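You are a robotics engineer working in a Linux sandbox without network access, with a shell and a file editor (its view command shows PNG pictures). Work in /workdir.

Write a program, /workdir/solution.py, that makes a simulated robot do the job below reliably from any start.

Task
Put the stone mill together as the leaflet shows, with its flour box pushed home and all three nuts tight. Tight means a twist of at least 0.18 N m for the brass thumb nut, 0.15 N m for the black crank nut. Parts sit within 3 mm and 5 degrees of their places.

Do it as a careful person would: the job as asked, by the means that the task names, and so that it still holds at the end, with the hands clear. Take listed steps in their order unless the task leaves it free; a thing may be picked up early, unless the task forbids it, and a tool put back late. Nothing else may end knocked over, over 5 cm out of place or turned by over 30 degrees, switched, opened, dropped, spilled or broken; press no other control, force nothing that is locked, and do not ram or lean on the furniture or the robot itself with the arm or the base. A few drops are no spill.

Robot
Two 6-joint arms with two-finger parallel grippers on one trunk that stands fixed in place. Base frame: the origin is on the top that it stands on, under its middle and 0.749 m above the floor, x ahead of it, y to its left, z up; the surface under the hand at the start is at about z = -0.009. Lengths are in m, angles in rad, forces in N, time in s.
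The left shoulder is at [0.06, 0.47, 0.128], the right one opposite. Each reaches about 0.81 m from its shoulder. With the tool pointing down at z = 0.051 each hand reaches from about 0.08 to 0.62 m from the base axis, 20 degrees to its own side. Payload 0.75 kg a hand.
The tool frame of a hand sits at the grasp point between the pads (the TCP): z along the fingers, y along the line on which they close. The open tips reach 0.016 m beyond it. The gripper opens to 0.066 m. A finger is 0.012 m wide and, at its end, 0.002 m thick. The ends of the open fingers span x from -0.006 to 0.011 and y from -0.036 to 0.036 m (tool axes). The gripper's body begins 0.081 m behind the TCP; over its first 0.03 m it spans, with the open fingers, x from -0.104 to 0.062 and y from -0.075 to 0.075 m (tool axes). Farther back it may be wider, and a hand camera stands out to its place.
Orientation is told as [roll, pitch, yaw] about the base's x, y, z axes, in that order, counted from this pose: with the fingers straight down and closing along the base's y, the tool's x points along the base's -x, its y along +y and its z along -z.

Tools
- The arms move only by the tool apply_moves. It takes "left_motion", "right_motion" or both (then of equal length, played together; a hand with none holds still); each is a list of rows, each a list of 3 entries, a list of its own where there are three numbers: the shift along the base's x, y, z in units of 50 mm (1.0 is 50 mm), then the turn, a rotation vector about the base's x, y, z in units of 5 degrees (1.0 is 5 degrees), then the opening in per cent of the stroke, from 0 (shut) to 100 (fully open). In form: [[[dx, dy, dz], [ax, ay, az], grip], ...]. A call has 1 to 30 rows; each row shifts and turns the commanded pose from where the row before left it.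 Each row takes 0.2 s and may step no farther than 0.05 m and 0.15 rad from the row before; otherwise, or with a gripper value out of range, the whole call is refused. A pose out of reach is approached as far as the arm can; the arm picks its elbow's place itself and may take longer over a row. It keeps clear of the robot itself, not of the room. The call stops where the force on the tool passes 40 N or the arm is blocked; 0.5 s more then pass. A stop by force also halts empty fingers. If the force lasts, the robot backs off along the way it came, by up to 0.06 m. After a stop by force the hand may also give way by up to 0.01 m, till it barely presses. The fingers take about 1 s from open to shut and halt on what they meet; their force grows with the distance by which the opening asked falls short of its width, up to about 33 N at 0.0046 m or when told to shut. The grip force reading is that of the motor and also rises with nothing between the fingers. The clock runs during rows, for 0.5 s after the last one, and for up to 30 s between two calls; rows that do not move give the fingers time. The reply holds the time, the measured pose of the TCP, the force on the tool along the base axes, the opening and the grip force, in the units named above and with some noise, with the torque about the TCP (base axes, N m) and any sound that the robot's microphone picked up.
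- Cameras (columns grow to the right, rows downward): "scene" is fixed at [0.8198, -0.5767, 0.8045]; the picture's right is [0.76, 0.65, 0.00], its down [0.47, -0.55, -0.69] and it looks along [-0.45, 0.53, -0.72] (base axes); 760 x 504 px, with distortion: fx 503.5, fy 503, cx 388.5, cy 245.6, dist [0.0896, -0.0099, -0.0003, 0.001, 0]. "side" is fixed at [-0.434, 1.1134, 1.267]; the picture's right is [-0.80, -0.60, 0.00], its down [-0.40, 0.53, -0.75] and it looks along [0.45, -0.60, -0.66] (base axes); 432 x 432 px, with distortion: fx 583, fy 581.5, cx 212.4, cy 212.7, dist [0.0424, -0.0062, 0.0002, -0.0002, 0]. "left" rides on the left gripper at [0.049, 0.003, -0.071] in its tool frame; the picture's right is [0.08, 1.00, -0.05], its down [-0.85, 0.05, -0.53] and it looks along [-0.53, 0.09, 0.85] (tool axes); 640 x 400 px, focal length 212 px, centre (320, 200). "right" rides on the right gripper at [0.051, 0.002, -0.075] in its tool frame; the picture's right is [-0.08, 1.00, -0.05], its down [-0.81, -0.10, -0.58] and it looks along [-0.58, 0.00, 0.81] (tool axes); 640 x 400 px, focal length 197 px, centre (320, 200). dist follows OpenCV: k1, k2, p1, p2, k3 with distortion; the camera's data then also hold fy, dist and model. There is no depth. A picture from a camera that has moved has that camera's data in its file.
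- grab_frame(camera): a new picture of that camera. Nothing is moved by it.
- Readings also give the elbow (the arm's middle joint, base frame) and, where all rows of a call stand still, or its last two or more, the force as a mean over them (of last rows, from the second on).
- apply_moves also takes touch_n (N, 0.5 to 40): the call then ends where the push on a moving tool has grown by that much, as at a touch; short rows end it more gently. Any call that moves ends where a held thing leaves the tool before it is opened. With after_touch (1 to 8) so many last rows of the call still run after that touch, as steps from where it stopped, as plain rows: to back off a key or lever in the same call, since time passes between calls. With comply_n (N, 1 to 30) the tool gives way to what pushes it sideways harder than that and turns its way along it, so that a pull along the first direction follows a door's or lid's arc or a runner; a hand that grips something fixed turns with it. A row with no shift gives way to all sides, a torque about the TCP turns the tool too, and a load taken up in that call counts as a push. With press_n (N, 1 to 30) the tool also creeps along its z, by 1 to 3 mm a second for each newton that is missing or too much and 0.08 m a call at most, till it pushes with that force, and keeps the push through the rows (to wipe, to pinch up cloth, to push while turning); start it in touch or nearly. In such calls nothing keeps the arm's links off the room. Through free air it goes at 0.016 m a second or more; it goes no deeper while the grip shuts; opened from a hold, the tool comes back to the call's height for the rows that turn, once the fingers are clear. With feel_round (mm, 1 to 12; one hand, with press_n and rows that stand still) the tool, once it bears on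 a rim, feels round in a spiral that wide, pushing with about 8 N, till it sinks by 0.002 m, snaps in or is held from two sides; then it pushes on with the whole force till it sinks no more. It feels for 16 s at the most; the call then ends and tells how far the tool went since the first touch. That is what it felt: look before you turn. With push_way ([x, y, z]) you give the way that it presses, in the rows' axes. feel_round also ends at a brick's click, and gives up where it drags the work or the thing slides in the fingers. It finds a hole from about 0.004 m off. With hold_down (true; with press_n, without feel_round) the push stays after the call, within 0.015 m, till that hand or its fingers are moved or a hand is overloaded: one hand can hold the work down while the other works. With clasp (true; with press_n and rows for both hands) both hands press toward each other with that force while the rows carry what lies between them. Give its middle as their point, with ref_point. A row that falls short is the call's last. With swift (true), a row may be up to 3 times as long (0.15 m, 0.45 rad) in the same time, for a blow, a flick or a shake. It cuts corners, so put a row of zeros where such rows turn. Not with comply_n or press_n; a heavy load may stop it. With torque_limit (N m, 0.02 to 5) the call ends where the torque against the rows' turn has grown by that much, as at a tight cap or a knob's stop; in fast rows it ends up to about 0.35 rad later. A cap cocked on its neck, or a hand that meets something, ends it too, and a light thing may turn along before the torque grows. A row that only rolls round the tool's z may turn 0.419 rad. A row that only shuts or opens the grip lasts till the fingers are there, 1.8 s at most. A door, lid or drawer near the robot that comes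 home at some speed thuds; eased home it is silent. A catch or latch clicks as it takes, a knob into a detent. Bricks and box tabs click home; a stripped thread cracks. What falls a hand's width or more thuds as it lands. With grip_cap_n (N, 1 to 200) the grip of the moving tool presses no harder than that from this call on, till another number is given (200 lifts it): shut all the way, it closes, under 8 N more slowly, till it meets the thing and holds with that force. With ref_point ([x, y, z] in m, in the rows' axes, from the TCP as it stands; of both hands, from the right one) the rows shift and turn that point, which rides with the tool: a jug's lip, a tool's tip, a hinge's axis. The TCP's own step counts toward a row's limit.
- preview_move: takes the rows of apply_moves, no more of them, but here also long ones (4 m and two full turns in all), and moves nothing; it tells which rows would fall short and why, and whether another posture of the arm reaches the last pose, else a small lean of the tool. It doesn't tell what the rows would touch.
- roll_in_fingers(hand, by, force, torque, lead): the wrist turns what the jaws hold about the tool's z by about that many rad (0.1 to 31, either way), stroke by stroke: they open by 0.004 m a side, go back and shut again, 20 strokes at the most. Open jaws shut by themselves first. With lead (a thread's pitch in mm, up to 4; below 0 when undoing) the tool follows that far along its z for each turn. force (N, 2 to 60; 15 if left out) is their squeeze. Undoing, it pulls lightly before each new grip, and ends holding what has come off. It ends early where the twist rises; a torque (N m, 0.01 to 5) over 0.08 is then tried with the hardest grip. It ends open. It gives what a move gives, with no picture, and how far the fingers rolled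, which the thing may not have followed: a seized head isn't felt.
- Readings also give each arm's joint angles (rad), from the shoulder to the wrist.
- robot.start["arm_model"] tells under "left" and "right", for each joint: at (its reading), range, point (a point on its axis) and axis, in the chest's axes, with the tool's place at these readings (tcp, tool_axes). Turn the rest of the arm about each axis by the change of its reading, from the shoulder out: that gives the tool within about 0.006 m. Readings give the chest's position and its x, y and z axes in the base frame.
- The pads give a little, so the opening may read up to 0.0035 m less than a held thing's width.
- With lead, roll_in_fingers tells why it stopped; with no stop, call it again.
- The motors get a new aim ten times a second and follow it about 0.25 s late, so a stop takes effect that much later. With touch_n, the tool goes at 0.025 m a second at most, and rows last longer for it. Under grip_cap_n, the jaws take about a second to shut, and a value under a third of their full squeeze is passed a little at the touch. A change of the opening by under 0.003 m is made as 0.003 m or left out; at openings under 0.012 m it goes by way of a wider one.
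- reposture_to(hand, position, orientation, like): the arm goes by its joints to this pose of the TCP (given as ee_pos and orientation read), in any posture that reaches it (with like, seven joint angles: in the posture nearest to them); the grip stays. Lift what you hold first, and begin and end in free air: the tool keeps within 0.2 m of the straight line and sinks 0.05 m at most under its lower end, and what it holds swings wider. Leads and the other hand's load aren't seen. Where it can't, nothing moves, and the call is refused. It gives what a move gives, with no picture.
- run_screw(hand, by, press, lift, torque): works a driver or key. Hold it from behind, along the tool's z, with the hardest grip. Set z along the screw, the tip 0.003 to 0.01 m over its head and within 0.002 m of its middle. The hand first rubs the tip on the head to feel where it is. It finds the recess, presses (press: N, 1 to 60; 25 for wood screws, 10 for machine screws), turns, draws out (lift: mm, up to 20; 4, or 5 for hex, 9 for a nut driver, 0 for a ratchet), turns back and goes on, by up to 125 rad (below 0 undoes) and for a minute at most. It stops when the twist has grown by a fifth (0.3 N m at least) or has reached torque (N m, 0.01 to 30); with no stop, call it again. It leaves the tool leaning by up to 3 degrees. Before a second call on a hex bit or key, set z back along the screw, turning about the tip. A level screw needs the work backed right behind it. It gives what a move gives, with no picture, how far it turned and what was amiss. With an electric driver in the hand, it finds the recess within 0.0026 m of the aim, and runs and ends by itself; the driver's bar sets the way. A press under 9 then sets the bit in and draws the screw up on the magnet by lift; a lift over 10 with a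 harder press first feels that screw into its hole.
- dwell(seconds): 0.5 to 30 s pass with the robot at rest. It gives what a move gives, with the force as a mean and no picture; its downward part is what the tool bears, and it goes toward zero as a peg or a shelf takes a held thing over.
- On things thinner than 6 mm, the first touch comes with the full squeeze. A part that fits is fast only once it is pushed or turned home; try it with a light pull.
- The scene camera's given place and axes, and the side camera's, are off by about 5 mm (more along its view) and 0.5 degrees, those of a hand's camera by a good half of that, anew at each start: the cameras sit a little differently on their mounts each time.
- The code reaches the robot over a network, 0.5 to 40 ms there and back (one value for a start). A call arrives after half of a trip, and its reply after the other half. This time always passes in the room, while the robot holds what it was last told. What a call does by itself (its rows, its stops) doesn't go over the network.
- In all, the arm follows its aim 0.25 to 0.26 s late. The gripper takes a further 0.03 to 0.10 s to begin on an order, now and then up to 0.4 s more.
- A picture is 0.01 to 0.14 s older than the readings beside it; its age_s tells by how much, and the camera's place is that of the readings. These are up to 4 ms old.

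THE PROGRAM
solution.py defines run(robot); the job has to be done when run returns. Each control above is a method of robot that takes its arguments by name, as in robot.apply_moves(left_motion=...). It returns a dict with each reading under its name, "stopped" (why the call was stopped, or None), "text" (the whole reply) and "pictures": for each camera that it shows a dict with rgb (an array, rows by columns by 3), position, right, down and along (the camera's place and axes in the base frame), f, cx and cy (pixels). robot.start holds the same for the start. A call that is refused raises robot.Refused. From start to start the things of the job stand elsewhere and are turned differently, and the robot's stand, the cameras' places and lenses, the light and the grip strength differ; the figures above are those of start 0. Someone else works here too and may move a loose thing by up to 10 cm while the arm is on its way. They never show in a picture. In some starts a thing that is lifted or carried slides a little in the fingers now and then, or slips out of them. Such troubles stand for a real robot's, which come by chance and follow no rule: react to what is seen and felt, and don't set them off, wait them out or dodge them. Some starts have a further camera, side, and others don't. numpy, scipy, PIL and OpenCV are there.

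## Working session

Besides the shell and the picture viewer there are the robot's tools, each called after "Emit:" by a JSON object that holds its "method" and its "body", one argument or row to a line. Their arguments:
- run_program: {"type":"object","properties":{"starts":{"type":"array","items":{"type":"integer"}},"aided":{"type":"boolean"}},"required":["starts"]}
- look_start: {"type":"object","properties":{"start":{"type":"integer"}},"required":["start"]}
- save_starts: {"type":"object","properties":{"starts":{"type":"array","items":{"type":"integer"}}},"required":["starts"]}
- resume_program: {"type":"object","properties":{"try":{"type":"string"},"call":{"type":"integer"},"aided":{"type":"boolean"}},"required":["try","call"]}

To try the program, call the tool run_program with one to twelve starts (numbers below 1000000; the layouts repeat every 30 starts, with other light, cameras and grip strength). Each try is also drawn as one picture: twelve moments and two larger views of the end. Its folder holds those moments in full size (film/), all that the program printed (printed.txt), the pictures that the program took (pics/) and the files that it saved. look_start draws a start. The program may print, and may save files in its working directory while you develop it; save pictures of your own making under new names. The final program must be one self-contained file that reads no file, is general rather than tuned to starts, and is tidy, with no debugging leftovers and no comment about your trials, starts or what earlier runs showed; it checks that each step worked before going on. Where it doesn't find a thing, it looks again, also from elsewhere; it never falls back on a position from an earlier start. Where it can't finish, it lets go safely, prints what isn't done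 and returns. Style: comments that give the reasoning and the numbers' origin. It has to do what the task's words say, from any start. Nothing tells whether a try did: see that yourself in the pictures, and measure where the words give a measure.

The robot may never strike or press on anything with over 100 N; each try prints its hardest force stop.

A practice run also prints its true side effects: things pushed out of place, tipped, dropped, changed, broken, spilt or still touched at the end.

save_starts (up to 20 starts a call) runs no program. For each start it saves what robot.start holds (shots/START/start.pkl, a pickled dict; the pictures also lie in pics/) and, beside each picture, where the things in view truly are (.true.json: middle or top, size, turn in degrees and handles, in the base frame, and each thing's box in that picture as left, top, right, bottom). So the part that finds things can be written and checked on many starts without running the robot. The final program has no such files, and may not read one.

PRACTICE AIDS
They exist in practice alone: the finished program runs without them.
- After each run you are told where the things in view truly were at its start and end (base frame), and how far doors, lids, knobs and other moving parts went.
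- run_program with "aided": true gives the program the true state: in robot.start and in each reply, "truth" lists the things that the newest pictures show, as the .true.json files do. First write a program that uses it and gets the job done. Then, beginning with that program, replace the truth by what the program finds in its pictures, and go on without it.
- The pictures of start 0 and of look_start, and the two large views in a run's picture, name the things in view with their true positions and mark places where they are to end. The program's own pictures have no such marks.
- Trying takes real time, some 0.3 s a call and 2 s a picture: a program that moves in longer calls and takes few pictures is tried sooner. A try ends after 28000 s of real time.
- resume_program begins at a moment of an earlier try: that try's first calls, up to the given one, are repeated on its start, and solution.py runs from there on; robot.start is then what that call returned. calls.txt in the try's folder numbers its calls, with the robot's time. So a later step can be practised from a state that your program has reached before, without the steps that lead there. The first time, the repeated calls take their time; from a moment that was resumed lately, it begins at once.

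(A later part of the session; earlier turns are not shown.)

```bash
cd /workdir && cat src/g_survey.py src/h_plans.py
```

```text
# ======================================================================================
# Finding the leaflet's stand and the loose parts
# ======================================================================================

CELL = 0.003
LAYERS = (0.005, 0.014, 0.026, 0.04, 0.056)  # heights that tell the parts' outlines apart


def spun(body, yaws):
    """Its poses when turned about the vertical through its middle."""
    return shift(*body.middle) @ turn(2, yaws) @ shift(*-body.middle) @ body.pose


def overlap(a, b):
    """Whether two bodies share more room than errors of measurement would explain."""
    apart = norm((a.middle - b.middle)[:2])
    return apart < 0.015 or apart < a.radius + b.radius and any(
        np.mean(one.distance(other.to_world(sparse_points(other.shape))) < 0.001) > 0.25
        for one, other in ((a, b), (b, a)))


def paper_map(view):
    """Where a picture shows white with fine print on it."""
    white = view.smooth.min(2)
    paper = cv2.morphologyEx(white, cv2.MORPH_CLOSE, np.ones((25, 25)))
    ink = cv2.morphologyEx(white, cv2.MORPH_BLACKHAT, np.ones((7, 7))) > 30
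    return np.float32(ramp(paper / np.percentile(white, 99), 0.75, 0.92) * ramp(blur(ink, 7), 0.02, 0.15))


def patch_scores(layers, part):
    """A map of how much fuller the layers are within a part than round it."""
    reach = int((part.radius + 0.014) / CELL)
    steps = np.arange(-reach, reach + 1) * CELL
    z, x, y = np.meshgrid(LAYERS, steps, steps, indexing="ij")
    best = 0
    for yaw in np.arange(0, np.pi, 15 * DEG):
        gap = part.at(turn(2, yaw) @ part.pose).distance(np.stack([x, y, z], -1))
        inside, around = gap < 0.002, (gap > 0.006) & (gap < 0.014)
        kernels = np.float32(inside / inside.sum() - around / around.sum())
        best = np.maximum(best, sum(map(cv2.filter2D, layers, [-1] * len(LAYERS), kernels)))
    return best


def share_places(names, found):
    """From scored guesses, the best parts of these names, each at a place of its own."""
    places, scores, parts = [], np.zeros((len(names), len(found))), {}
    for score, part in sorted(found, key=lambda item: -item[0]):
        place = next((k for k, other in enumerate(places) if overlap(part, other)), len(places))
        places += [part] * (place == len(places))
        if score > 0.64 and parts.setdefault((part.name, place), part) is part:
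            scores[np.equal(names, part.name), place] = score
    chosen = [parts[names[row], place] for row, place
              in zip(*linear_sum_assignment(scores, maximize=True)) if scores[row, place]]
    return [part for part in chosen
            if not any(overlap(part, other) for other in chosen if other.radius > part.radius)]


def lacking(names, parts):
    seen = [part.name for part in parts]
    return [name for k, name in enumerate(names) if names[:k].count(name) >= seen.count(name)]


class Surveyor(MillFinder):
    def fit_leaflet(self, views, poses, spreads):
        """The leaflet, if its sheet's edges suit the pictures near one of the poses."""
        def best(guesses):
            fits = [(fit_pose(views, [Body("sheet", SHEET, pose, scale)],
                              [0.02, 0.02, 0.001, 0, 0, 0.1], self.mill, spreads), scale)
                    for pose, scale in guesses]
            return max(fits, key=lambda found: found[0].support, default=(Fit(np.eye(4)), 1))

        fit, _ = best((pose, 1) for pose in poses)
        fit, scale = best((fit.pose, scale) for scale in np.arange(0.92, 1.1, 0.025))
        return [Body("leaflet", LEAFLET, fit.pose, scale)] * bool(len(poses) and fit.support > 0.55)

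    def leaflet_places(self, views):
        """Poses at which the pictures agree on a printed sheet of its size and lean."""
        grid, maps = table_grid(0.015, self.table), [paper_map(view) for view in views]
        rows, layers = apply(SHEET_FRAME, np.outer([30, 90, 150, 210, 270, 350], [0, 1, 0])) * MM, []
        for row in rows:
            points = (grid + row * UP).reshape(-1, 3)
            shown = np.array([view.shows(points) for view in views])
            paper = [view.sample(view.project(points), image) for view, image in zip(views, maps)]
            layers.append(((shown * paper).sum(0) / (shown.sum(0) + 1)).reshape(grid.shape[:2]))
        everywhere, poses, scores = shift(*grid.reshape(-1, 3).T), [], []
        for trials in (everywhere @ turn(2, yaw * DEG) for yaw in range(0, 360, 6)):
            facing = np.sum(trials[:, :2, 1] * (trials[:, :2, 3] - [0.3, 0]), 1) > 0
            trials, score = trials[facing], 0
            for (row, layer), x in itertools.product(zip(rows, layers), np.linspace(-0.27, 0.27, 7)):
                cells = (apply(trials, row + [x, 0, 0]) - grid[0, 0])[:, :2] / 0.015
                weight = 1 / 25 if abs(x) < 0.21 and row[2] < 0.265 else -0.5 / 17
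                score += weight * ndimage.map_coordinates(layer, cells.T, order=1)
            poses.append(trials[score > 0.15])
            scores.append(score[score > 0.15])
        poses, scores = np.concatenate(poses), np.concatenate(scores)
        ends, places = apply(poses, [[-0.2, 0, 0], [0.2, 0, 0]]), []
        while scores.any() and len(places) < 10:
            places.append(poses[scores.argmax()])
            scores[norm(ends - ends[scores.argmax()]).max(1) < 0.08] = 0
        return places

    def read_table(self, view):
        """For each pixel: how much it looks like each material (warm, black, green, speckled),
        and whether it shows the table's plane rather than something known."""
        u, v = np.meshgrid(*(np.arange(1.5, size, 4) for size in view.size))
        rays = view.rays(np.c_[u.ravel(), v.ravel()])
        points = view.eye + rays * (view.eye[2] - self.table) / np.maximum(-rays[:, 2:], 0.15)
        shown = (view.shows(points, self.things()) & (rays[:, 2] < -0.15)).reshape(u.shape)
        near = shown & (norm(points - [0.25, 0, 0]) < 0.5).reshape(u.shape)
        # Logarithms of brightness, of red over blue, and of green over both.
        tints = np.log(view.smooth + 20) @ np.float32([[1 / 3, 1, -0.5], [1 / 3, 0, 1], [1 / 3, -1, -0.5]])
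        coarse = tints[2::4, 2::4]
        usual = table = np.median(coarse[near] if near.sum() > 100 else coarse.reshape(-1, 3), 0)
        for spread in (24, 12, 8):  # the bare table's own look follows the light and soft shadows
            bare = shown * np.exp(-np.sum(((coarse - table) / [0.3, 0.08, 0.05]) ** 2, 2))
            table = usual + (blur(bare[..., None] * (coarse - usual), spread)
                             / (blur(bare, spread)[..., None] + 0.002))
        bright, warm, green = np.moveaxis(tints - cv2.resize(table, view.size), -1, 0)
        grain = np.sqrt(blur((bright - blur(bright, 2)) ** 2, 1.5))
        shown = cv2.resize(cv2.erode(np.float32(shown), None), view.size)
        materials = [ramp(warm, 0.12, 0.28), ramp(-bright, 0.35, 0.7) * ramp(np.hypot(warm, green), 0.2, 0.1),
                     ramp(green - warm / 2, 0.06, 0.16),
                     ramp(grain, 0.03, 0.07) * ramp(blur(bright, 2), -0.8, -0.5) * ramp(warm, 0.45, 0.3)]
        return np.float32(np.dstack([*materials, np.ones_like(shown)]) * shown[..., None])

    def carve(self, views):
        """For each material and layer, a map of where all pictures show that material."""
        grid = table_grid(CELL, self.table)
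        sums = np.zeros((len(LAYERS), *grid.shape[:2], 5), np.float32)
        for view in views:
            materials = self.read_table(view)
            weight = np.float32(np.minimum(0.3 / norm(grid - view.eye), 1) ** 2)[..., None]
            for layer, height in zip(sums, LAYERS):
                layer += weight * view.sample(view.project(grid + height * UP), materials)
        return np.moveaxis(sums[..., :4] / (sums[..., 4:] + 0.15), -1, 0) ** 2

    def match(self, part, views):
        """Put the part where its edges suit the five nearest pictures; give how well. A patch
        tells the middle of a lopsided thing like the box only to within half its radius."""
        probes = part.to_world(part.shape.corners[::5])
        views = sorted(views, key=lambda view: -self.sharpness(view, probes).sum()
                       + norm(view.eye - part.middle))[:5]
        looks = 1 if lean(part.pose) > 0.5 else 24 if part.name in STONES else LOOKS[part.name]
        reach = part.radius / 2 if LOOKS[part.name] == 1 else 0.015
        for yaws in (range(0, 360 // looks, 15), [-8, -4, 0, 4, 8] if looks < 24 else [0]):
            score, part.pose = search(views, part, spun(part, np.radians(yaws)), reach, 0.003,
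                                      self.things())[0]
        return 0 if any(overlap(part, other) for other in self.loose) else score

    def guesses(self, model, layers, views, ranks, centre=0, radius=0.8):
        """Try a part that lies like the model at some of its likeliest places in a circle.
        Gives how well the edges suit, how well the patch does, and the part."""
        grid = table_grid(CELL, self.table)
        patches = patch_scores(layers[MATERIALS.get(model.name, 0)], model)
        patches *= (norm(grid - centre) < radius) & (norm(grid) < 0.8)
        # The stones differ by 3 mm in height, and the runner is the warmer in colour.
        tint = ({"bed": -0.3, "runner": 0.3}.get(model.name, 0)
                * np.minimum(blur(np.sqrt(layers[0, 1]), 6) - 0.2, 0.2))
        for index in peaks(patches, 13, 0.05)[ranks]:
            part = model.at(shift(*grid[index]) @ model.pose)
            yield self.match(part, views) + tint[index], patches[index], part

    def identify(self, names, views):
        """Those of the named parts that the pictures show standing. Each is tried at its
        likeliest places, and whatever is still missing then at the next likeliest."""
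        layers, found, parts = self.carve(views), [], []
        for first, last in ((0, 4), (4, 16)):
            for name in sorted(set(lacking(names, parts))):
                tries = 2 if LOOKS[name] > 2 else 1  # the small round parts are much alike
                found += [(score, part) for score, _, part in self.guesses(
                    laid_down(name, self.scale), layers, views, slice(first * tries, last * tries))]
            parts = share_places(names, found)
        return parts

    def take_stock(self, names, views):
        """Find the named parts with more and more pictures; give the names of those not found."""
        for times, least in ((2, 0.012), (2.5, 0.004)):
            self.survey(views, times, least)
            parts = self.identify(names, views)
            if len(parts) == len(names):
                break
        self.loose += parts
        return lacking(names, parts)

    def sharpness(self, view, points):
        """How well a picture shows points: fully from 0.3 m, where a nut is 17 px wide."""
        return view.shows(points, self.things()) * np.minimum(0.3 / norm(points - view.eye), 1) ** 3

    def survey(self, views, times, least, centre=0, radius=0.8):
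        """Add pictures till the free table within a circle has been seen well so many times, or
        till no picture is left that would add the least share of that."""
        points = table_grid(0.03, self.table + 0.01).reshape(-1, 3)
        points = points[(norm(points) < 0.73) & (points[:, 0] > -0.13)
                        & (np.min([body.distance(points) for body in self.things()], 0) > 0)]
        points = points[norm(points - centre) <= max(radius, np.sort(norm(points - centre))[40])]
        need = times - sum((self.sharpness(view, points) for view in views), np.zeros(len(points)))
        for arm in sorted(self.arms, key=lambda arm: norm(points.mean(0) - arm.shoulder)):
            swing, reach, height, tilt, yaw = combinations(
                np.arange(-1.2, 2.1, 0.3) * arm.mirror, (0.18, 0.3, 0.42, 0.54), (0.2, 0.26),
                (-0.2, 0.3), (-1.3, 0, 1.3))
            joints = arm.solve(shift(*arm.shoulder[:2], self.table) @ turn(2, swing)
                               @ shift(reach, 0, height) @ turn(1, np.pi - tilt) @ turn(2, yaw))
            joints = joints[slack(joints) > 0.05]
            joints = joints[self.room(arm, joints) > TRAVEL_ROOM]
            trial, gains = View(self.robot.start["pictures"][arm.side]), []
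            for tool in arm.forward(joints):
                trial.pose, trial.blockers = tool @ arm.mount, [arm.bodies()[0].at(tool)]
                gains.append(self.sharpness(trial, points))
            own = norm(points - arm.shoulder) < norm(points - self.other(arm).shoulder) + 0.15
            gains = own * np.reshape(gains, (-1, len(points)))
            while (gain := np.minimum(need, gains).clip(0).mean(1) / 2).max(initial=0) > least:
                costs = 0.1 * norm(joints - arm.joints) - gain / gain.max()
                gains[self.go_to_best(arm, joints, costs)] = 0
                views.append(self.look(arm))
                need -= self.sharpness(views[-1], points) + 0.02
            self.park(arm)


# ======================================================================================
# Choosing the arm, the hold and, where one move won't do, a place to set a part down
# ======================================================================================

TAKE_SPARE, DROP_SPARE = 0.016, 0.010  # the fingers' opening beyond a part's width
HOVER = 0.03                           # how far over its first gate a carried part arrives


@functools.cache
def hold_poses(shape, scale, hold, steepest):
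    about, slant, flip, tilt = np.radians(combinations(hold.turns, hold.slants, [0, 180],
                                                       range(-steepest, steepest + 1, 10)))
    poses = (shift(hold.axis * scale * MM) @ turn(2, about) @ shift(*np.multiply(hold.point, scale * MM))
             @ turn(0, slant) @ turn(2, flip) @ turn(1, np.pi + tilt) @ shift(*-PAD))
    # Leaning fingers must not cut into a curved wall by more than the pads give.
    fingers = fingertip_shape(hold.width * scale).points[::6] * MM
    return [pose for pose in poses if shape.distance(apply(pose, fingers) / (scale * MM)).min() > -1.7]


def toppled(part):
    return lean(part.pose) > 45 * DEG


def grasps(part, holds=None):
    """All tool poses (in the part's frame) that hold it, with each one's width and cost. A part
    that lies flat may leave the fingertips less depth above the table."""
    steepest, backs = (160, (0, 3)) if toppled(part) else (70, (0,))
    found = [(pose @ shift(z=-back * MM), hold.width * part.scale * MM, hold.cost + back / 3)
             for hold, back in itertools.product(holds or HOLDS[part.name], backs)
             for pose in hold_poses(part.shape, part.scale, hold, steepest)]
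    return map(np.array, zip(*found))


def alike(name, pose):
    """All poses in which a part looks as it does in this one."""
    return pose @ turn(2, np.arange(LOOKS[name]) * 2 * np.pi / LOOKS[name])


def most_like(pose, poses):
    return poses[np.sum(poses[:, :3, :3] * pose[:3, :3], (1, 2)).argmax()]


def ways_to_set_down(part):
    """Upright; a toppled part also on the side that is most nearly down already."""
    models = ways_to_lie(part.name, part.scale)
    sides = [model.at(pose) for model in models for pose in alike(part.name, model.pose)
             if toppled(part) and abs(lean(pose) - 90 * DEG) < 10 * DEG]
    sides.sort(key=lambda side: -side.pose[2, :3] @ part.pose[2, :3])
    return [model for model in models if not toppled(model)] + sides[:1]


def leaning(tools):
    """The cost of a tool's lean, steep beyond 60 degrees, and of that of the camera's sight of
    the fingertips: from the side, it can't tell well how far off a held part is."""
    tool, sight = np.pi - lean(tools), np.pi - lean(tools @ turn(1, -27 * DEG))
    return tool ** 2 + tool ** 8 + (sight / 1.25) ** 8


class Plan:
    def __init__(self, cost=np.inf, arm=None, grasp=None, width=None, goal=None):
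        self.cost, self.arm, self.grasp, self.width, self.goal = cost, arm, grasp, width, goal


class Planner(Surveyor):
    def in_mill(self, place, yaw=0.0):
        return self.mill[0].pose @ shift(*np.multiply(place, self.scale * MM)) @ turn(2, yaw)

    def strain(self, arm, tools, way):
        """What it costs to work at tool poses and along a way from them: infinite out of reach;
        high for a leaning tool, a joint near its limit or a long reach (a soft, sticky arm)."""
        joints = arm.solve(tools)
        least = np.minimum(slack(joints), slack(arm.solve(shift(*way) @ tools)))
        cost = leaning(tools) + 2 * loads(joints)[0] + 2 * np.exp(-np.abs(least) / 0.12)
        for bad in (bad for side, bad in self.shunned if side is arm):
            cost += 2 * np.exp(-norm((joints - bad) * [2, 2, 2, 2, 2, 1]) ** 2)
        return np.where(least > 0.03, cost, np.inf)

    def effort(self, arm, tools, openings, way, ignore, other=()):
        """The strain, and more where the open gripper has little room beside other things."""
        cost = self.strain(arm, tools, way)
        openings = np.broadcast_to(np.minimum(openings, STROKE), cost.shape)
        for opening, gone in itertools.product(np.unique(openings), np.arange(0.003, norm(way), 0.03)):
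            chosen = np.isfinite(cost) & (openings == opening)
            if chosen.any():
                poses, back = np.unique(tools[chosen].round(5), axis=0, return_inverse=True)
                room = self.room(arm, arm.solve(shift(*gone * unit(way)) @ poses), opening,
                                 ignore=ignore, floor=0.003, other=other)[back.ravel()]
                spread = 0.005 if gone < 0.01 else 0.008
                cost[chosen] += np.where(room > 0.002, 2 * np.exp(-np.abs(room) / spread), np.inf)
        return cost

    def lift_way(self, part):
        """The spindle has to come out of its block first."""
        return UP * (0.06 if part.name == "spindle" else 0.045)

    def plan(self, part, goals, way, now=None, holds=None):
        """The cheapest way to bring a part (from the pose now) to one of the goals in one move."""
        holds, widths, extra = grasps(part, holds)
        now, best = part.pose if now is None else now, Plan()
        for arm in self.arms:
            take = self.effort(arm, now @ holds, widths + TAKE_SPARE, self.lift_way(part), [part])
            able = np.flatnonzero(np.isfinite(take))
            if len(able):
                cost = (extra + take / 2)[able] + self.effort(arm, goals[:, None] @ holds[able],
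                                                              widths[able] + DROP_SPARE, way, [part])
                goal, k = np.unravel_index(cost.argmin(), cost.shape)
                if cost.min() < best.cost:
                    best = Plan(cost.min(), arm, holds[able[k]], widths[able[k]], goals[goal])
        return best

    def lane(self):
        """The room that the box needs in front of the mill."""
        return Body("lane", LANE, self.mill[0].pose, self.scale)

    def free_places(self, part, model, shy_of=()):
        """Poses on the table between the arms for a part that lies like the model: two fingers'
        width from all else, and a hand's width more from the things that it is shy of."""
        x, y, z = combinations(np.arange(0.12, 0.55, 0.035), np.arange(-0.42, 0.43, 0.035),
                               [self.table + 0.005])
        room = np.min([body.distance(np.c_[x, y, z]) - 0.02 * (body is self.mill[0])
                       - 0.09 * (body in shy_of) for body in [*self.others(part), self.lane()]], 0)
        free = room > norm(model.to_world(model.shape.corners)[:, :2]).max() + 0.025
        looks = 1 if toppled(model) else LOOKS[part.name]
        yaws = np.radians(range(0, 360 // looks, 15 if looks > 1 else 20))
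        places = shift(x[free], y[free], self.table)[:, None] @ turn(2, yaws) @ model.pose
        return places.reshape(-1, 4, 4)

    def plan_by_table(self, part, goals, way, shy_of=()):
        """A move to a free place from which the goals are reached; its cost is that of both.
        A toppled part is stood up there, or laid on its side in a handier direction."""
        holds, widths, extra = grasps(part)
        lift, best = self.lift_way(part), Plan()
        takes = [self.effort(arm, part.pose @ holds, widths + TAKE_SPARE, lift, [part]) / 2
                 for arm in self.arms]
        puts = [extra + self.effort(arm, goals[:, None] @ holds, widths + DROP_SPARE, way,
                                    [part]).min(0) for arm in self.arms]

        def roughly(places, other_ends):
            """For each place, the cost of a move that has one end there."""
            costs = []
            for arm, known in zip(self.arms, other_ends):
                few = np.argsort(known + leaning(places[0] @ holds) / 2)[:40]
                costs.append(known[few] + self.strain(arm, places[:, None] @ holds[few], lift) / 2)
            return np.min(costs, (0, 2))

        for model in ways_to_set_down(part):
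            places = self.free_places(part, model, shy_of)
            if not len(places):
                continue
            rough = roughly(places, takes) + roughly(places, puts)
            for _ in range(12):
                if rough.min() >= best.cost - 1:
                    break
                place = places[rough.argmin()]
                rough[norm(places[:, :3, 3] - place[:3, 3]) < 0.05] = np.inf
                first = self.plan(part, alike(part.name, place), lift)
                first.cost = first.cost / 2 + self.plan(part, goals, way, place).cost
                best = min(best, first, key=lambda plan: plan.cost)
        return best

    def hooks(self, part, way):
        """Points at which the shut fingertips can drag a part that way, with their costs: 3 mm
        deep in a flat part's holes, or else just over the table behind the part."""
        top = part.shape.high[2]
        holes = [part.to_world([*hole.middle[:2], top - 3]) for hole in part.shape.holes]
        behind = part.middle - np.outer(np.arange(0, 0.12, 0.002), unit(way))
        behind = [behind[np.argmax(part.distance(behind) > gap)] for gap in (0.01, 0.03)]
        return ([(point, 0) for point in holes if top < 20 and not toppled(part)]
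                + [(np.r_[point[:2], self.table + 0.002], 3) for point in behind])

    def plan_drag(self, part):
        """Where to hook a part, and where to drag it: nearer to the shoulder and into the open."""
        best, cramped = Plan(), min(gap_to(self.others(part), part) - 0.002, 0.01)
        about, tilt = np.radians(combinations(range(0, 360, 15), range(-65, 66, 10)))
        lowest = shift(-PAD[0] + 0.0049 * np.sign(tilt), 0, -0.016)  # the tips' lower corner
        for way in 0.07 * turn(2, np.arange(0, 360, 30) * DEG)[:, :3, 0]:
            gaps = [gap_to(self.others(part), part.at(shift(*share * way) @ part.pose))
                    for share in (0.3, 0.6, 1)]
            hooks = self.hooks(part, way) if min(gaps) > cramped else []
            for (point, cost), arm in itertools.product(hooks, self.arms):
                tools = shift(*point) @ turn(2, about) @ turn(1, np.pi + tilt) @ lowest
                tips = apply(tools, gripper_balls(0)[:, :3])
                clear = np.all(part.distance(tips) > gripper_balls(0)[:, 3] - 0.003 * (not cost), 1)
                costs = np.where(clear, self.effort(arm, tools, 0, way, [part]), np.inf)
                costs += cost + 30 * way @ unit(part.middle - arm.shoulder) - 40 * min(gaps[-1], 0.04)
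                if costs.min() < best.cost:
                    best = Plan(costs.min(), arm, inverse(part.pose) @ tools[costs.argmin()], 0,
                                shift(*way) @ part.pose)
        return best
```

```bash
cd /workdir && cat src/i_hands.py src/j_fit.py
```

```text
# ======================================================================================
# Taking, carrying and setting down
# ======================================================================================

class Hands(Planner):
    def turned_to_holes(self, stone, views, others):
        """A stone is speckled all over, but its two small holes are evenly dark."""
        angles = np.arange(0, 360, 3) * DEG
        radius = abs(stone.shape.holes[1].middle[1])
        spots = np.c_[outline(disc(1.8, 0, radius), 8), np.full(8, stone.shape.high[2] - 0.5)]
        points = stone.to_world(apply(turn(2, angles), spots)).reshape(-1, 3)
        darkness = 0
        for view in views:
            bright = view.sample(view.project(points)).mean(1).reshape(-1, 8)
            bright = bright.mean(1) + bright.std(1)
            shown = view.shows(points, others).reshape(-1, 8).all(1)
            darkness += (shown * (1 - bright / np.median(bright))).reshape(2, -1).sum(0)
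        return stone.at(stone.pose @ turn(2, angles[np.argmax(darkness)]))

    def spot(self, part, views, reach):
        """Measure the pose of a part from close by; None if it isn't there."""
        others, guesses = self.others(part), [part.pose]
        yaws = (np.arange(0, 90, 15) * DEG if part.name == "spindle" and lean(part.pose) < 0.5
                else np.linspace(-8, 8, 5) * reach)
        guesses += [pose for _, pose in search(views, part, spun(part, yaws), reach, others=others)[:4]]
        if part.name in STONES:  # their speckles mislead that search
            guesses += [*shift(*combinations(*[np.linspace(-0.5, 0.5, 5) * reach] * 2)) @ part.pose]
        flat = abs(np.sin(2 * lean(part.pose))) < 0.05 and part.pose[2, 3] < self.table + 0.03
        tilt = 0.003 if flat and part.name != "spindle" else 0.03
        leeway = [0.005, 0.005, 0.002, tilt, tilt, 0.1]
        fits = [fit_pose(views, [part.at(guess)], leeway, others) for guess in guesses]
        fit = max(fits, key=lambda fit: fit.support + 0.02 * (fit is fits[0]))
        if part.name in STONES and reach > 0.005:
            fit = fit_pose(views, [self.turned_to_holes(part.at(fit.pose), views, others)], leeway,
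                           others, (2, 1.3, 0.8))
        if fit.support > (0.4 if reach > 0.005 else 0.25):
            part.pose = fit.pose
            return fit

    def look_at(self, arm, point, count=2):
        """Close pictures of a point, from well apart."""
        self.park(self.other(arm))
        joints, distance, dip, bearing, _ = self.lookouts(arm, point, (0.13, 0.15, 0.18, 0.23),
                                                          (20, 35, 50, 70), range(-90, 91, 30), 10)
        views, costs = [], 15 * distance + np.abs(dip - 35 * DEG)
        for _ in range(count):
            chosen = self.go_to_best(arm, joints, costs + 0.3 * norm(joints - arm.joints))
            costs = costs + 2 * np.cos(bearing - bearing[chosen]) ** 2
            views.append(self.look(arm))
        return views

    def tell_way_up(self, part, views):
        """Measure a part that may have toppled, or may lean on something; False if it isn't
        there. Each edge that a guess foretells speaks for it if it is seen, and else against it."""
        def weigh(pose):
            seen = count = 0
            for view in views:
                part.pose = pose
                edges = len(view.edges(part, self.others(part))[0])
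                seen += edges * (self.spot(part, [view], 0.004) or Fit(pose)).support
                count += edges
            return seen - 0.33 * count, seen / (count + 20), pose

        def lying(middle, turns, reach):
            poses = [shift(*middle[:2], self.table) @ laid_down(part.name, part.scale, axes).pose
                     for axes in make_pose(turns[:, :3, :3], np.zeros(3))]
            return [pose for _, pose in search(views, part, poses, reach, 0.002, self.others(part))]

        def propped(pose):
            for step in (14 * DEG, 7 * DEG, 3.5 * DEG):
                x, y, z = combinations(*[[0, -step, step]] * 3)
                turns = turn(0, x) @ turn(1, y) @ turn(2, z) @ pose
                pose = lying(part.at(pose).middle, turns, 0.008)[0]
            return pose

        def around(axes):
            level = abs(axes[2, 2]) > 0.99
            yaws = np.radians(range(0, 360 // LOOKS[part.name] ** level - 9, 10))
            return lying(part.middle, turn(2, yaws) @ axes, max(part.radius / 2, 0.015))

        guesses = [around(model.pose) for model in ways_to_lie(part.name, part.scale)]
        halfway = [around(turn(1, tilt * DEG)) for tilt in (45, 135) if LOOKS[part.name] == 24]
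        found = [weigh(pose) for poses in guesses for pose in poses[:6]]
        if max(found, key=lambda item: item[0])[1] < 0.55:
            found += [weigh(propped(pose)) for poses in guesses + halfway for pose in poses[:2]]
        _, support, part.pose = max(found, key=lambda item: item[0])
        return support > 0.45

    def track_down(self, name, last):
        """Search the table in widening circles round the place where a part was last, and in the
        end all over again, in case it was moved meanwhile. The likeliest patches get a close
        look, unless the part is plain to see and can't topple."""
        views, tried = [], []
        for radius, least, views in ((0.15, 0.06, views), (0.35, 0.02, views), (2, 0.004, views),
                                     (2, 0.004, [])):
            self.survey(views, 2.5, least, last, radius)
            layers = self.carve(views)
            found = [(score - 0.04 * sum(norm(place - part.middle) < 0.02 for place in self.mirages),
                      patch, part) for model in ways_to_lie(name, self.scale) for score, patch, part
                     in self.guesses(model, layers, views, slice(6), last, radius + 0.05)]
            for score, patch, part in sorted(found, key=lambda item: -item[0] - item[1])[:6]:
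                if score + patch < 0.8 or any(norm((part.middle - place)[:2]) < 0.025 for place in tried):
                    continue
                self.loose.append(part)
                tried.append(part.middle)
                with contextlib.suppress(Trouble):
                    if (score > 0.68 and name not in TOPPLED
                            or self.tell_way_up(part, self.look_at(self.nearest(part.middle), part.middle, 3))):
                        return
                self.loose.remove(part)
        raise Stuck(f"the {name} is nowhere to be seen")

    def reach_for(self, part, plan, opening, measured=False):
        """Come down on a part, looking twice on the way: at the part, or at the mill if the
        part has just been measured there."""
        arm, expected = plan.arm, part.pose
        self.park(self.other(arm))
        arm.local = np.eye(4)
        self.travel(arm, arm.solve(shift(*self.lift_way(part)) @ part.pose @ plan.grasp), opening)
        for reach, height in ((0.015, 0.022), (0.003, 0.016)):
            if measured:
                self.sight(arm)
            elif not self.spot(part, [self.look(arm)], reach):
                raise Moved(part)
            part.pose = most_like(expected, alike(part.name, part.pose))
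            if norm(step_between(expected, part.pose) / ([0.015] * 3 + [0.2] * 3)) > 1:
                raise Trouble(f"the {part.name} lies otherwise than planned")
            arm.settle(shift(z=height) @ part.pose @ plan.grasp, 0.002 if reach > 0.005 else 0.0012)
        arm.settle(shift(z=0.003) @ part.pose @ plan.grasp, 0.002, 0.03)
        arm.settle(part.pose @ plan.grasp, 0.0012, 0.02)

    def drag(self, part, plan):
        arm = plan.arm
        self.reach_for(part, plan, 0)
        way = plan.goal[:3, 3] - part.pose[:3, 3]
        arm.move(shift(*way[:2], -0.001) @ arm.pose, 0.03, touching=True)
        arm.move(shift(z=0.04) @ arm.pose, 0.05)
        part.pose = plan.goal
        raise Moved(part, "had to be dragged into reach")

    def grip(self, part, plan, measured=False):
        arm = plan.arm
        self.reach_for(part, plan, plan.width + TAKE_SPARE, measured)
        arm.set_opening(0)
        if abs(arm.opening + 0.0015 - plan.width) > 0.003 + 0.03 * plan.width or arm.opening < 0.0015:
            arm.set_opening(plan.width + TAKE_SPARE)
            raise Moved(part)
        # The pads have pushed the part into their middle and square to themselves.
        slip = step_between(np.eye(4), inverse(arm.pose) @ part.pose @ plan.grasp)
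        self.loose.remove(part)
        arm.held = part.at(nudged(np.eye(4), slip * [1, 0, 1, 0, 1, 0]) @ inverse(plan.grasp))

    def take(self, part, plan):
        arm = plan.arm
        self.grip(part, plan)
        arm.move(shift(*self.lift_way(part)) @ arm.pose, 0.06)
        self.check_hold(arm, self.look(arm))

    def check_hold(self, arm, view):
        """Measure how the part lies between the pads: it can slide and turn in their plane. The
        greater a slip and the fewer the edges in sight, the more clearly it has to show."""
        held, to_tool = arm.held, arm.mount @ inverse(view.pose)
        own = View(view.picture, arm.mount, [view.blockers[0].at(np.eye(4))]
                   + [body.at(to_tool @ body.pose) for body in self.mill])
        points, along = own.edges(held, gap=3)
        if len(points) < 22:
            return Fit(held.pose)
        x, z, tilt = combinations(np.arange(-5, 6), np.arange(-8, 9), np.arange(-45, 46, 1.5))
        slips = shift(x * MM + PAD[0], 0, z * MM + PAD[2]) @ turn(1, tilt * DEG) @ shift(*-PAD)
        scores = np.hstack([own.move_scores(points, along, few) for few in np.array_split(slips, 20)])
        size = norm(np.c_[x, z, tilt])
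        fits = [fit_pose([own], [held.at(slips[np.argmax(scores - doubt * size)] @ held.pose)],
                         [0.002, 0.0005, 0.001, 0.02, 0.025, 0.02], pivot=PAD)
                for doubt in (1, 0.005, 0.001)]
        fit = max(fits, key=lambda fit: fit.support - fits.index(fit) * (0.02 + 1 / len(points)))
        held.pose = fit.pose
        return fit

    def sight(self, arm):
        """One picture shows both the mill and the held part."""
        view = self.look(arm)
        carried = [arm.held.at(arm.pose @ arm.held.pose)] if arm.held else []
        correction = self.anchor(view, carried)
        if correction is not None:
            arm.local = correction @ arm.local
        if arm.held:
            self.check_hold(arm, view)
        return view

    def let_go(self, arm, way=0.04 * UP):
        """Open the fingers a little and draw them up; the part counts as loose again."""
        part = arm.held.at(arm.pose @ arm.held.pose)
        arm.set_opening(arm.opening + 0.0015 + DROP_SPARE)
        arm.held = None
        self.loose.append(part)
        arm.move(shift(*way) @ arm.pose, 0.06)
        return part

    def set_down(self, arm, goal):
        self.travel(arm, arm.solve(shift(z=0.04) @ goal @ inverse(arm.held.pose)))
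        self.check_hold(arm, self.look(arm))
        for height, speed in ((0.007, 0.05), (0, 0.015)):
            arm.move(shift(z=height) @ goal @ inverse(arm.held.pose), speed, touching=not height)
        self.let_go(arm).pose = goal


# ======================================================================================
# Fitting the parts that are lowered into place
# ======================================================================================

SAG = 6 * DEG  # of the crank on the spindle's square, till its nut holds it


class Fitter(Hands):
    def top_gate(self, seat):
        """The height of the highest thing that the part has to get over."""
        threaded = any(body.name == "spindle" for body in self.mill) and not any(seat.place[:2])
        return SPINDLE_TIP if threaded else seat.gates[0]

    def over_seat(self, seat, goal, height):
        """The part's pose with its foot at a height (mm) in the mill. Till the bridge is on the
        studs, the spindle leans in its bush, and what goes over it has to follow."""
        pose = shift(z=(height - seat.place[2]) * self.scale * MM) @ goal
        if seat.gates[0] > STUD_TIP and (seat.name != "bridge" or height > STUD_TIP + 6):
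            spindle = self.named("spindle")
            pose[:2, 3] = spindle.to_world([0, 0, min(height, SPINDLE_TIP) - FOOT])[:2]
            if seat.name in ("runner", "crank"):
                pose = pose @ turn(2, wrap(heading(spindle.pose) - heading(pose), np.pi / 2))
        return pose

    def height(self, arm):
        """Of the held part's foot, in the mill's mm."""
        return self.mill[0].to_shape((arm.pose @ arm.held.pose)[:3, 3])[2]

    def astray(self, arm, seat, goal):
        """How far the held part's foot is beside its way down, in mm."""
        wanted = self.over_seat(seat, goal, self.height(arm))
        return norm((arm.pose @ arm.held.pose - wanted)[:2, 3]) / MM

    def is_down(self, arm, seat, goal, catches):
        """Whether the held part can be let go. A nut stays on its thread only if it is within
        2.5 mm of it; what is measured alike time after time may be the measure's own error."""
        if not seat.screwed:
            return self.height(arm) < seat.rest + 3
        return (self.height(arm) < seat.rest - 0.3 + 0.6 * catches
                and self.astray(arm, seat, goal) < 2.5 + 0.2 * catches
                and lean(arm.pose @ arm.held.pose) < 6 * DEG)

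    def ease_down(self, arm, seat, goal):
        """Lower the held part to its rest; False if it sticks for good. The fits have about
        0.5 mm of play, the arm errs by as much and the hold gives way at about 8 N. So the part
        goes down wriggling, in steps that press with 5 N at most where it catches on a gate;
        there it is lifted clear and comes down a little aside. A nut feels round twice as wide,
        since it sinks by only 1.5 mm where it finds the thread and falls off where it doesn't."""
        def tool(height):
            return shift(*aside) @ self.over_seat(seat, goal, height) @ inverse(arm.held.pose)

        aside, catches, end, wide = np.zeros(2), 0, seat.rest - 2 * seat.screwed, 1 + seat.screwed
        twist = {"bed": 1, "runner": 2, "crank": 2, "casing": 0.4, "bridge": 0.4}.get(seat.name, 0)
        while catches < 10 and self.astray(arm, seat, goal) < 8:
            before = self.height(arm)
            ahead = [before - gate - 3 for gate in [*seat.gates, end] if gate < before + 4]
            free = min(ahead, default=0) > 5
            step = min(*ahead, 12) if free else 4 + 0.3 * catches
            arm.wriggle(tool(max(before - step, end - 3 / wide)), arm.held.pose[:3, 3],
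                        0.0006 if free else 0.001 * wide, twist * (1 + catches / 3) * DEG,
                        6 if free else 12 * wide)
            caught = before - self.height(arm) < 1
            if self.height(arm) < (seat.rest + 2.5 if caught else end + 0.5):
                self.sight(arm)
                if self.is_down(arm, seat, goal, catches):
                    return True
                caught |= seat.screwed
            if caught:
                if catches and not seat.screwed and self.height(arm) < min(seat.gates[-1] - 3, end + 10):
                    return True  # past the last gate, only the hand keeps it from sliding home
                catches += 1
                aside = 0.0004 * wide * catches ** 0.65 * turn(2, 2.4 * catches)[:2, 0]  # a spiral
                arm.move(tool(self.height(arm) + 4), 0.02, touching=True)
                self.sight(arm)
            elif free:
                aside = np.zeros(2)
        return False

    def inspect(self, point, arm=None):
        """Close pictures of a point on the mill, by the hand that is there unless one is named."""
        arm = arm or min(self.arms, key=lambda arm: norm(arm.pose[:3, 3] - point))
        views = self.look_at(arm, point)
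        for view in views:
            self.anchor(view)
        return views

    def check_mill(self, views, carried=()):
        """The last two parts lie loose on the mill: where they should show, they have to."""
        for seat, part in list(self.seated.items())[:-3:-1]:
            if seat.gates and not seat.screwed:
                fit = fit_pose(views, [part], [0.001, 0.001, 0.002, 0.03, 0.03, 0.05],
                               [*carried, *self.others(part)], (4, 2.5, 1.5, 0.8))
                if fit.count > 40 and fit.support < 0.25:
                    raise Moved(self.count_out(seat), "has left its seat")

    def measure_spindle(self, arm):
        """Find how it leans and how its squares are turned."""
        spindle = self.named("spindle")
        views, others = self.inspect(spindle.to_world([0, 0, 100]), arm), self.others(spindle)
        fits = [fit_pose(views, [spindle.at(spindle.pose @ turn(2, yaw * DEG))],
                         [0.0002, 0.0002, 0.001, 0.03, 0.03, 0.1], others, (6, 4, 2.5, 1.5, 0.8))
                for yaw in (0, -15, 15, -30, 30, 45)]
        spindle.pose = max(fits, key=lambda fit: fit.support + 0.02 * (fit is fits[0])).pose
        self.check_mill(views)

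    def put_on(self, arm, seat, goal):
        """Lower the held part from over its seat and let it go there."""
        def tool(height):
            return self.over_seat(seat, goal, height) @ inverse(arm.held.pose)

        arm.move(tool(seat.gates[0] + 12), 0.05)
        self.sight(arm)
        arm.settle(tool(seat.gates[0] + 4), 0.001 if seat.screwed else 0.004, 0.03)
        return self.leave_in(arm, seat, goal)

    def leave_in(self, arm, seat, goal):
        """Ease the held part down and let it go. One that sticks is let go only where it is
        threaded on, so that it can't fall off; else it is lifted away."""
        if not self.ease_down(arm, seat, goal) and (self.height(arm) > seat.gates[0] - 6 or seat.screwed
                                                    or self.astray(arm, seat, goal) > 6):
            self.shunned.append((arm, arm.joints))
            clear = self.over_seat(seat, goal, self.top_gate(seat) + 20)
            arm.move(clear @ inverse(arm.held.pose), 0.04, touching=True)
            raise Trouble(f"the {seat.name} doesn't go on")
        part = self.let_go(arm)
        self.check_seat(arm, part, seat)
        return part

    def measure_among(self, part, poses, views):
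        """Fit a part that lies near one of the poses, most likely the first; give the support."""
        fits = [fit_pose(views, [part.at(pose)], [0.001, 0.001, 0.003, 0.05, 0.05, 0.05],
                         self.others(part), (4, 2.5, 1.5, 0.8)) for pose in poses]
        fit = max(fits, key=lambda fit: fit.support * fit.count / (fit.count + 10) + 0.05 * (fit is fits[0]))
        part.pose = fit.pose
        return fit.support * (fit.count > 30)

    def rests(self, part, seat):
        """Within the task's 3 mm and 5 degrees; a nut comes straight only as it is turned."""
        x, y, z = self.mill[0].to_shape(part.pose[:3, 3]) - [*seat.place[:2], seat.rest]
        return (np.hypot(x, y) < 3.5 and abs(z) < 2.5 + seat.screwed
                and lean(part.pose) < (10 if seat.name == "crank" or seat.screwed else 4) * DEG)

    def nearest_goal(self, part, seat):
        return most_like(part.pose, alike(seat.name, self.in_mill(seat.place, seat.yaw)))

    def by_seat(self, part, seat):
        """Whether a part of the seat's kind is in it or over it."""
        x, y, z = self.mill[0].to_shape(part.pose[:3, 3]) - seat.place
        return part.name == seat.name and np.hypot(x, y) < 25 and z > -10

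    def seen_by_seat(self, part, seat):
        """Look closely for a part in its seat or caught above it, and measure it."""
        goal = self.nearest_goal(part, seat)
        home = self.over_seat(seat, goal, seat.rest)
        poses = [home @ turn(1, SAG * (seat.name == "crank")), part.pose]
        poses += [self.over_seat(seat, goal, z) for z in np.arange(seat.rest, seat.gates[0] + 3, 5)]
        poses += [shift(z=0.006) @ home @ turn(0, tilt * DEG) for tilt in (-7, 7)]
        views = self.inspect(self.mill[0].to_world([*seat.place[:2], seat.rest + 20]))
        return self.measure_among(part, poses, views) > 0.41

    def check_seat(self, arm, part, seat):
        """Measure a part that has just been let go: at a glance, else from close by."""
        home = self.over_seat(seat, self.nearest_goal(part, seat), seat.rest)
        poses = [home @ turn(1, SAG * (seat.name == "crank")), part.pose]
        if not (self.rests(part, seat) and self.measure_among(part, poses, [self.sight(arm)]) > 0.5
                and self.rests(part, seat)):
            part.pose = poses[1]
            if not self.seen_by_seat(part, seat):
                raise Moved(part)

    def see_home(self, part, seat):
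        """Take hold again of a part that has stayed up, till it lies in its seat."""
        for _ in range(4):
            goal = self.nearest_goal(part, seat)
            if self.rests(part, seat):
                if seat.name not in ("hopper", *TURNING) and not seat.screwed:
                    part.pose = goal  # its seat leaves it less play than the pictures err by
                return self.count_in(part, seat)
            plan = self.plan(part, goal[None], 0.01 * UP)
            if plan.arm is None:  # too cocked to be taken along its axis; the pads will right it
                part.pose = shift(*part.middle - part.at(goal).middle) @ goal
                plan = self.plan(part, goal[None], 0.01 * UP)
            if plan.arm is None:
                raise Moved(part, "is stuck above its seat")
            arm = plan.arm
            self.grip(part, plan, measured=True)
            self.shunned.append((arm, arm.joints))
            self.sight(arm)
            lifted = self.over_seat(seat, goal, self.height(arm) + 4) @ inverse(arm.held.pose)
            arm.move(lifted, 0.02, touching=True)
            self.sight(arm)
            part = self.leave_in(arm, seat, goal)
        raise Trouble(f"the {seat.name} is stuck above its seat")
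```

```bash
cd /workdir && cat src/k_box.py src/l_nuts.py
```

```text
# ======================================================================================
# The flour box
# ======================================================================================

BOX_OUT = 38     # mm; this far out, the finger behind its front is still clear of the base
BOX_FORCE = 30   # N; a drawer is said to take up to 25


class Drawer(Fitter):
    def box_pose(self, out, lift=0.0, aside=0.0):
        return self.in_mill((FRONT - out, aside, SEATS[0].rest + lift))

    def box_out(self, pose):
        return FRONT - self.mill[0].to_shape(apply(pose, 0.02 * UP))[0]

    def entered(self, box):
        """Whether the box's far end is in the base's opening."""
        x, y, z = self.mill[0].to_shape(box.to_world([BOX_LENGTH, 0, 0]))
        return FRONT - 2 < x < FRONT + BOX_LENGTH + 9 and abs(y) < 9 and z < 20

    def slide(self, arm, end, most, lift=0.0, aside=0.0):
        """Push the held box in till it stands out by so much; False if it won't go. The force
        grows till the box gives, and is taken off again: the arm would spring 2 mm a newton."""
        def tool(out):
            return self.box_pose(out, lift + 0.8, aside) @ inverse(arm.held.pose)

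        out, force, gone = self.box_out(arm.pose @ arm.held.pose), 0.0, 0.0
        while out > end and force <= most:
            arm.push(tool(max(out - 3 - np.clip(gone, 0, 7), end - 2)),
                     arm.held.to_world([BOX_LENGTH, 0, 19]), force * self.mill[0].pose[:3, 0])
            gone = out - (out := self.box_out(arm.pose @ arm.held.pose))
            if gone > 2 and out < 4:  # as good as home; a last firm push will do
                most = min(most, force + 6)
            force = max(force + (3 if gone < 1.5 else -2 if gone > 9 else 0), 0)
        arm.move(tool(out), touching=True)
        return out <= end

    def slide_in(self, arm):
        """Bring the held box to the opening and slide it in as far as this hold allows. Where it
        catches, it backs off and comes again a little aside. How far it got tells what is amiss
        with its height: the sill stands out by 5.7 mm and the lintel by 2.7 mm."""
        def tool(out, higher):
            return self.box_pose(BOX_LENGTH + out, lift + higher, aside) @ inverse(arm.held.pose)

        lift = aside = 0.0
        self.travel(arm, arm.solve(tool(18, 30)))
        self.sight(arm)
        arm.move(tool(14, 6), 0.04)
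        for count, aside in enumerate((0, 1.2, -1.2, 0, 2.4, -2.4, 0)):
            self.sight(arm)
            arm.settle(tool(5, 1.5), 0.001, 0.02)
            if self.slide(arm, BOX_LENGTH - 5, min(6 + 6 * count, BOX_FORCE), lift, aside):
                self.slide(arm, BOX_OUT + 8, BOX_FORCE, lift / 2, aside / 2)
                return self.let_go(arm)
            short = self.box_out(arm.pose @ arm.held.pose) - BOX_LENGTH
            lift += 1.5 if short > 3.5 else -1.2 if short > 0.5 else 0
            arm.move(tool(8, 1.5), 0.02, touching=True)
        arm.move(tool(18, 6), 0.02, touching=True)
        self.shunned.append((arm, arm.joints))
        raise Trouble("the box doesn't go in")

    def seen_in_base(self, box):
        """Look closely for the box anywhere along its way, and measure it. Far out, its front
        sinks to the table."""
        outs = np.arange(0, BOX_LENGTH + 6, 3)
        sunk = np.clip((outs - 30) / 4, 0, SEATS[0].rest)
        poses = [self.box_pose(out, -low) @ turn(1, -low / max(out, 1))
                 for out, low in zip(outs, sunk) if abs(out - self.box_out(box.pose)) < 20]
        return self.measure_among(box, poses, self.inspect(box.to_world([-10, 0, 25]))) > 0.3

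    def push_home(self, box):
        """Push it in by its knob till it is seen to be home. The pictures err by up to 2.5 mm,
        so what is left after a second firm push from another side is taken for that."""
        for allowed in (1.8, 3, 3, 3.5, 3.5):
            plan = self.plan(box, self.box_pose(0)[None], 0.02 * UP, holds=BY_KNOB)
            if plan.arm is None:
                break
            arm = plan.arm
            self.grip(box, plan)
            self.sight(arm)
            self.slide(arm, -15, BOX_FORCE)  # wrist and pads give by up to 10 mm unnoticed
            self.shunned.append((arm, arm.joints))
            box = self.let_go(arm, 0.04 * UP - 0.02 * self.mill[0].pose[:3, 0])
            box.pose = self.box_pose(max(self.box_out(box.pose), 0))
            if not self.seen_in_base(box):
                raise Moved(box)
            if self.box_out(box.pose) < allowed:
                return self.count_in(box, SEATS[0])
        raise Stuck("the box doesn't go home")


# ======================================================================================
# Running the nuts down and tightening them
# ======================================================================================

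NUT_TURNS = 6.0    # from a thread's tip to the seat: 7.5 mm of M8, or 5 mm of M5
LIGHT_GRIP = 12    # N; the pads then slip on a seated nut at about 0.2 N m
TIGHT = 0.3        # N m; the task's 0.18 and 0.15, and room for the reading's error
ENOUGH = 0.22      # N m; will do where the pads keep slipping even in the hardest grip
NUT_SPARE = 0.012  # the opening beyond a nut's width, on the way back
CAGE_SPARE = 0.005  # the same for the fingers round the crank's handle
CAGE_PLAY = 1.5 * DEG  # what that leaves the crank to either side
CAGE_GIVE = 5 * DEG    # of the arm that holds the crank, under the last pull on the nut


class Screwer(Drawer):
    def arc(self, arm, nut, hold, opening, other):
        """The cost and the tool poses of the best stroke that turns a nut clockwise."""
        tools = nut.pose @ turn(2, np.arange(0, -720, -7.5) * DEG) @ hold
        under = self.named("bridge")
        costs = self.effort(arm, shift(z=-0.007) @ tools, opening + 0.008, 0.01 * UP, [nut, under], other)
        jerks = np.abs(np.diff(arm.solve(tools), axis=0)).max(1) > 0.4
        best = np.inf, tools[:0]
        for first, count in itertools.product(range(48), range(6, 42)):
            run = slice(first, first + count)
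            cost = costs[run].max() + 40 / count
            if cost < best[0] and not jerks[run][:-1].any():
                best = cost, tools[run]
        return best

    def best_stroke(self, nut, arms, other=()):
        hold, = HOLDS[nut.name]
        poses = (shift(*np.multiply(hold.point, self.scale * MM))
                 @ turn(1, np.pi + np.radians(range(-60, 61, 10))) @ shift(*-PAD))
        opening = hold.width * self.scale * MM + NUT_SPARE
        return min(((*self.arc(arm, nut, pose, opening, other), arm) for arm in arms for pose in poses),
                   key=lambda stroke: stroke[0])

    def cages(self, level):
        """Plans to lead the crank by its handle to a level pose, the cheapest first."""
        crank, plans = self.named("crank"), []
        holds, (width, *_), _ = grasps(crank, BY_HANDLE)
        way = level @ turn(2, np.linspace(heading(inverse(level) @ crank.pose), 0, 6))
        tools = shift(z=-0.003) @ way[:, None] @ holds
        for arm in self.arms:
            costs = self.effort(arm, tools, width + TAKE_SPARE, 0.03 * UP, [crank]).max(0)
            smooth = np.abs(np.diff(arm.solve(tools), axis=0)).max((0, 2)) < 0.6
            plans += [Plan(costs[k], arm, holds[k], width, level)
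                      for k in np.flatnonzero(np.isfinite(costs) & smooth)]
        return sorted(plans, key=lambda plan: plan.cost)

    def plan_cage(self, nut, level):
        """Such a plan for one hand, which leans outward to leave the nut free, and a stroke for
        the other hand. Of the plans that lean alike only the cheapest is weighed."""
        options = {}
        for cage in self.cages(level):
            outward = round(np.degrees(np.arcsin(-cage.grasp[0, 2])), -1)
            kind = cage.arm, outward, cage.grasp[2, 0] > 0
            if outward >= 30 and kind not in options:
                # The helper counts as 12 mm nearer: the robot keeps its two hands apart.
                tool = shift(z=-0.003) @ level @ shift(-0.012) @ cage.grasp
                near = cage.arm.bodies(tool, cage.width + CAGE_SPARE)
                cost, *stroke = self.best_stroke(nut, [self.other(cage.arm)], near)
                options[kind] = cost + cage.cost / 3, cage, stroke
        return min(options.values(), key=lambda option: option[0],
                   default=(np.inf, None, (None, None)))

    def crank_error(self, plan):
        """Bring the open fingers up to the handle; give how far the crank is turned from where
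        the leaflet shows it."""
        arm, crank = plan.arm, self.named("crank")
        self.park(self.other(arm))
        self.travel(arm, arm.solve(crank.pose @ plan.grasp @ shift(z=-0.035)), plan.width + 0.03)
        self.spot(crank, [self.sight(arm)], 0.01)
        return heading(inverse(plan.goal) @ crank.pose)

    def cage(self, plan, start, end):
        """Put the fingers loosely round the handle: it can't go round, but it can come level.
        Then lead it from the one error to the other."""
        arm = plan.arm
        tools = (shift(z=-0.003) @ plan.goal @ turn(2, np.linspace(start, end, 6)) @ plan.grasp
                 @ shift(z=0.003))
        arm.settle(tools[0], 0.0015, 0.03)
        arm.set_opening(plan.width + CAGE_SPARE)
        arm.trace(tools, touching=True)
        self.named("crank").pose = plan.goal

    def open_cage(self, plan):
        plan.arm.set_opening(plan.width + 0.03)
        plan.arm.move(plan.arm.pose @ shift(z=-0.035), 0.04)

    def point_crank(self, plan, allowed):
        for _ in range(4):
            error = self.crank_error(plan)
            if abs(error) < allowed:
                return
            self.cage(plan, error, -np.sign(error) * CAGE_PLAY)
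            self.open_cage(plan)

    def bring_crank_round(self):
        """A crank that had to go on askew is turned before its nut balances on the spindle."""
        crank, level = self.named("crank"), self.in_mill(SEATS[-2].place, SEATS[-2].yaw)
        if abs(heading(inverse(level) @ crank.pose)) > 8 * DEG:
            for plan in self.cages(level)[:1]:
                with contextlib.suppress(Trouble):  # there is another chance as the nut is turned
                    self.point_crank(plan, 5 * DEG)

    def twist(self, arm):
        """The torque on a nut. Of all joints the wrist's roll has the least friction (0.04 N m),
        and it feels the share that lies along the tool."""
        along = arm.told_pose[:3, 2]
        return np.dot(arm.reply[arm.side + "_ft_torque"], along) / along[2] - 0.04

    def pull_tight(self, arm, tools):
        """Turn on in steps of 4 degrees till the twist is TIGHT; give the highest one felt.
        A leaning tool reads it less steadily, so there two readings in a row have to agree."""
        tools = [tool for a, b in zip(tools[:12], tools[1:])
                 for tool in (nudged(a, step_between(a, b) / 2), b)]
        twists, peak, span = [0.0], 0.0, 1 + (lean(tools[0]) < 155 * DEG)
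        for tool in tools:
            arm.trace([tool], touching=True)
            twists.append(self.twist(arm))
            peak = max(peak, np.mean(twists[-span:]))
            if peak > TIGHT or len(twists) > 7 and peak < 0.1:
                break
        return peak

    def screw(self, arm, tools, nut, seat):
        """Run a nut down with a light grip, stroke by stroke, and pull it tight with a hard one.
        Gives the turns that it took; None if it didn't come tight."""
        opening = HOLDS[nut.name][0].width * self.scale * MM + NUT_SPARE
        way = max((nut.pose - self.in_mill(seat.place))[2, 3], 0)
        needed, next_try = (NUT_TURNS, NUT_TURNS + 0.2) if way > 0.0035 else (2.0, 0.0)
        self.travel(arm, arm.solve(shift(z=0.025) @ tools[0]), opening)
        self.sight(arm)
        turns, peaks, tight = 0.0, [], False
        while not tight and turns < needed + 4 and np.sum(np.greater(peaks, 0.1)) < 5:
            stroke = shift(z=-way * min(turns / needed, 1)) @ tools
            arm.settle(stroke[0], 0.0012)
            if turns < next_try:
                arm.set_opening(0, grip_cap_n=LIGHT_GRIP)
                limit = 0.1 if turns > needed - 2 else 0.5
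                if not arm.trace(stroke[1:], touching=True, torque_limit=limit):
                    next_try = turns
            else:
                arm.set_opening(0, grip_cap_n=200)
                peaks.append(self.pull_tight(arm, stroke))
                tight = peaks[-1] > TIGHT or len(peaks) > 1 and min(peaks[-2:]) > ENOUGH
                next_try = turns + 0.5 * (peaks[-1] < 0.1)
            arm.set_opening(opening, grip_cap_n=200)
            reached = np.argmin(norm(arm.solve(stroke) - arm.joints))
            turns += max(reached, 1) / 48
            if not tight:
                arm.trace(stroke[reached::-1])
                arm.restate_aim()
        arm.move(shift(z=0.03) @ arm.pose, 0.05)
        nut.pose = shift(z=-way) @ nut.pose
        return turns if tight else None

    def tighten(self, seat):
        """Make a nut tight and see that it is down; give the turns that it took."""
        nut = self.seated[seat]
        nut.pose = self.over_seat(seat, self.in_mill(seat.place), self.mill[0].to_shape(nut.pose[:3, 3])[2])
        if seat.name == "crank nut":  # the spindle turns freely, so the crank has to be held
            for yaw in SEATS[-2].yaw, heading(inverse(self.mill[0].pose) @ self.named("crank").pose):
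                cost, cage, (tools, arm) = self.plan_cage(nut, self.in_mill(SEATS[-2].place, yaw))
                if np.isfinite(cost):
                    break
        else:
            (cost, tools, arm), cage = self.best_stroke(nut, self.arms), None
        if not np.isfinite(cost):
            raise Stuck(f"the {seat.name} can't be reached for turning")
        if cage:
            self.cage(cage, self.crank_error(cage), CAGE_PLAY + CAGE_GIVE)
        else:
            self.park(self.other(arm))
        try:
            turns = self.screw(arm, tools, nut, seat)
        finally:
            if cage:
                self.open_cage(cage)
        views = self.inspect(nut.middle, arm)
        support = self.measure_among(nut, shift(z=np.array([0, 0.003, 0.006])) @ nut.pose, views)
        if support < 0.35 and not turns:
            raise Moved(self.count_out(seat), "has come off")
        if not turns or self.mill[0].to_shape(nut.pose[:3, 3])[2] > seat.place[2] + 2.5:
            raise Trouble(f"the {seat.name} isn't tight")
        if cage:
            self.point_crank(cage, 2 * DEG)
        return turns

    def tighten_in_turn(self, seat):
        """Either thumb nut may press the bridge down and so loosen the other one. They are
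        tightened in turn till one is found to be tight still."""
        self.tighten(seat)
        before = SEATS[SEATS.index(seat) - 1]
        for other in (before, seat, before) * (before.name == seat.name):
            if self.tighten(other) < 0.6:
                return
```

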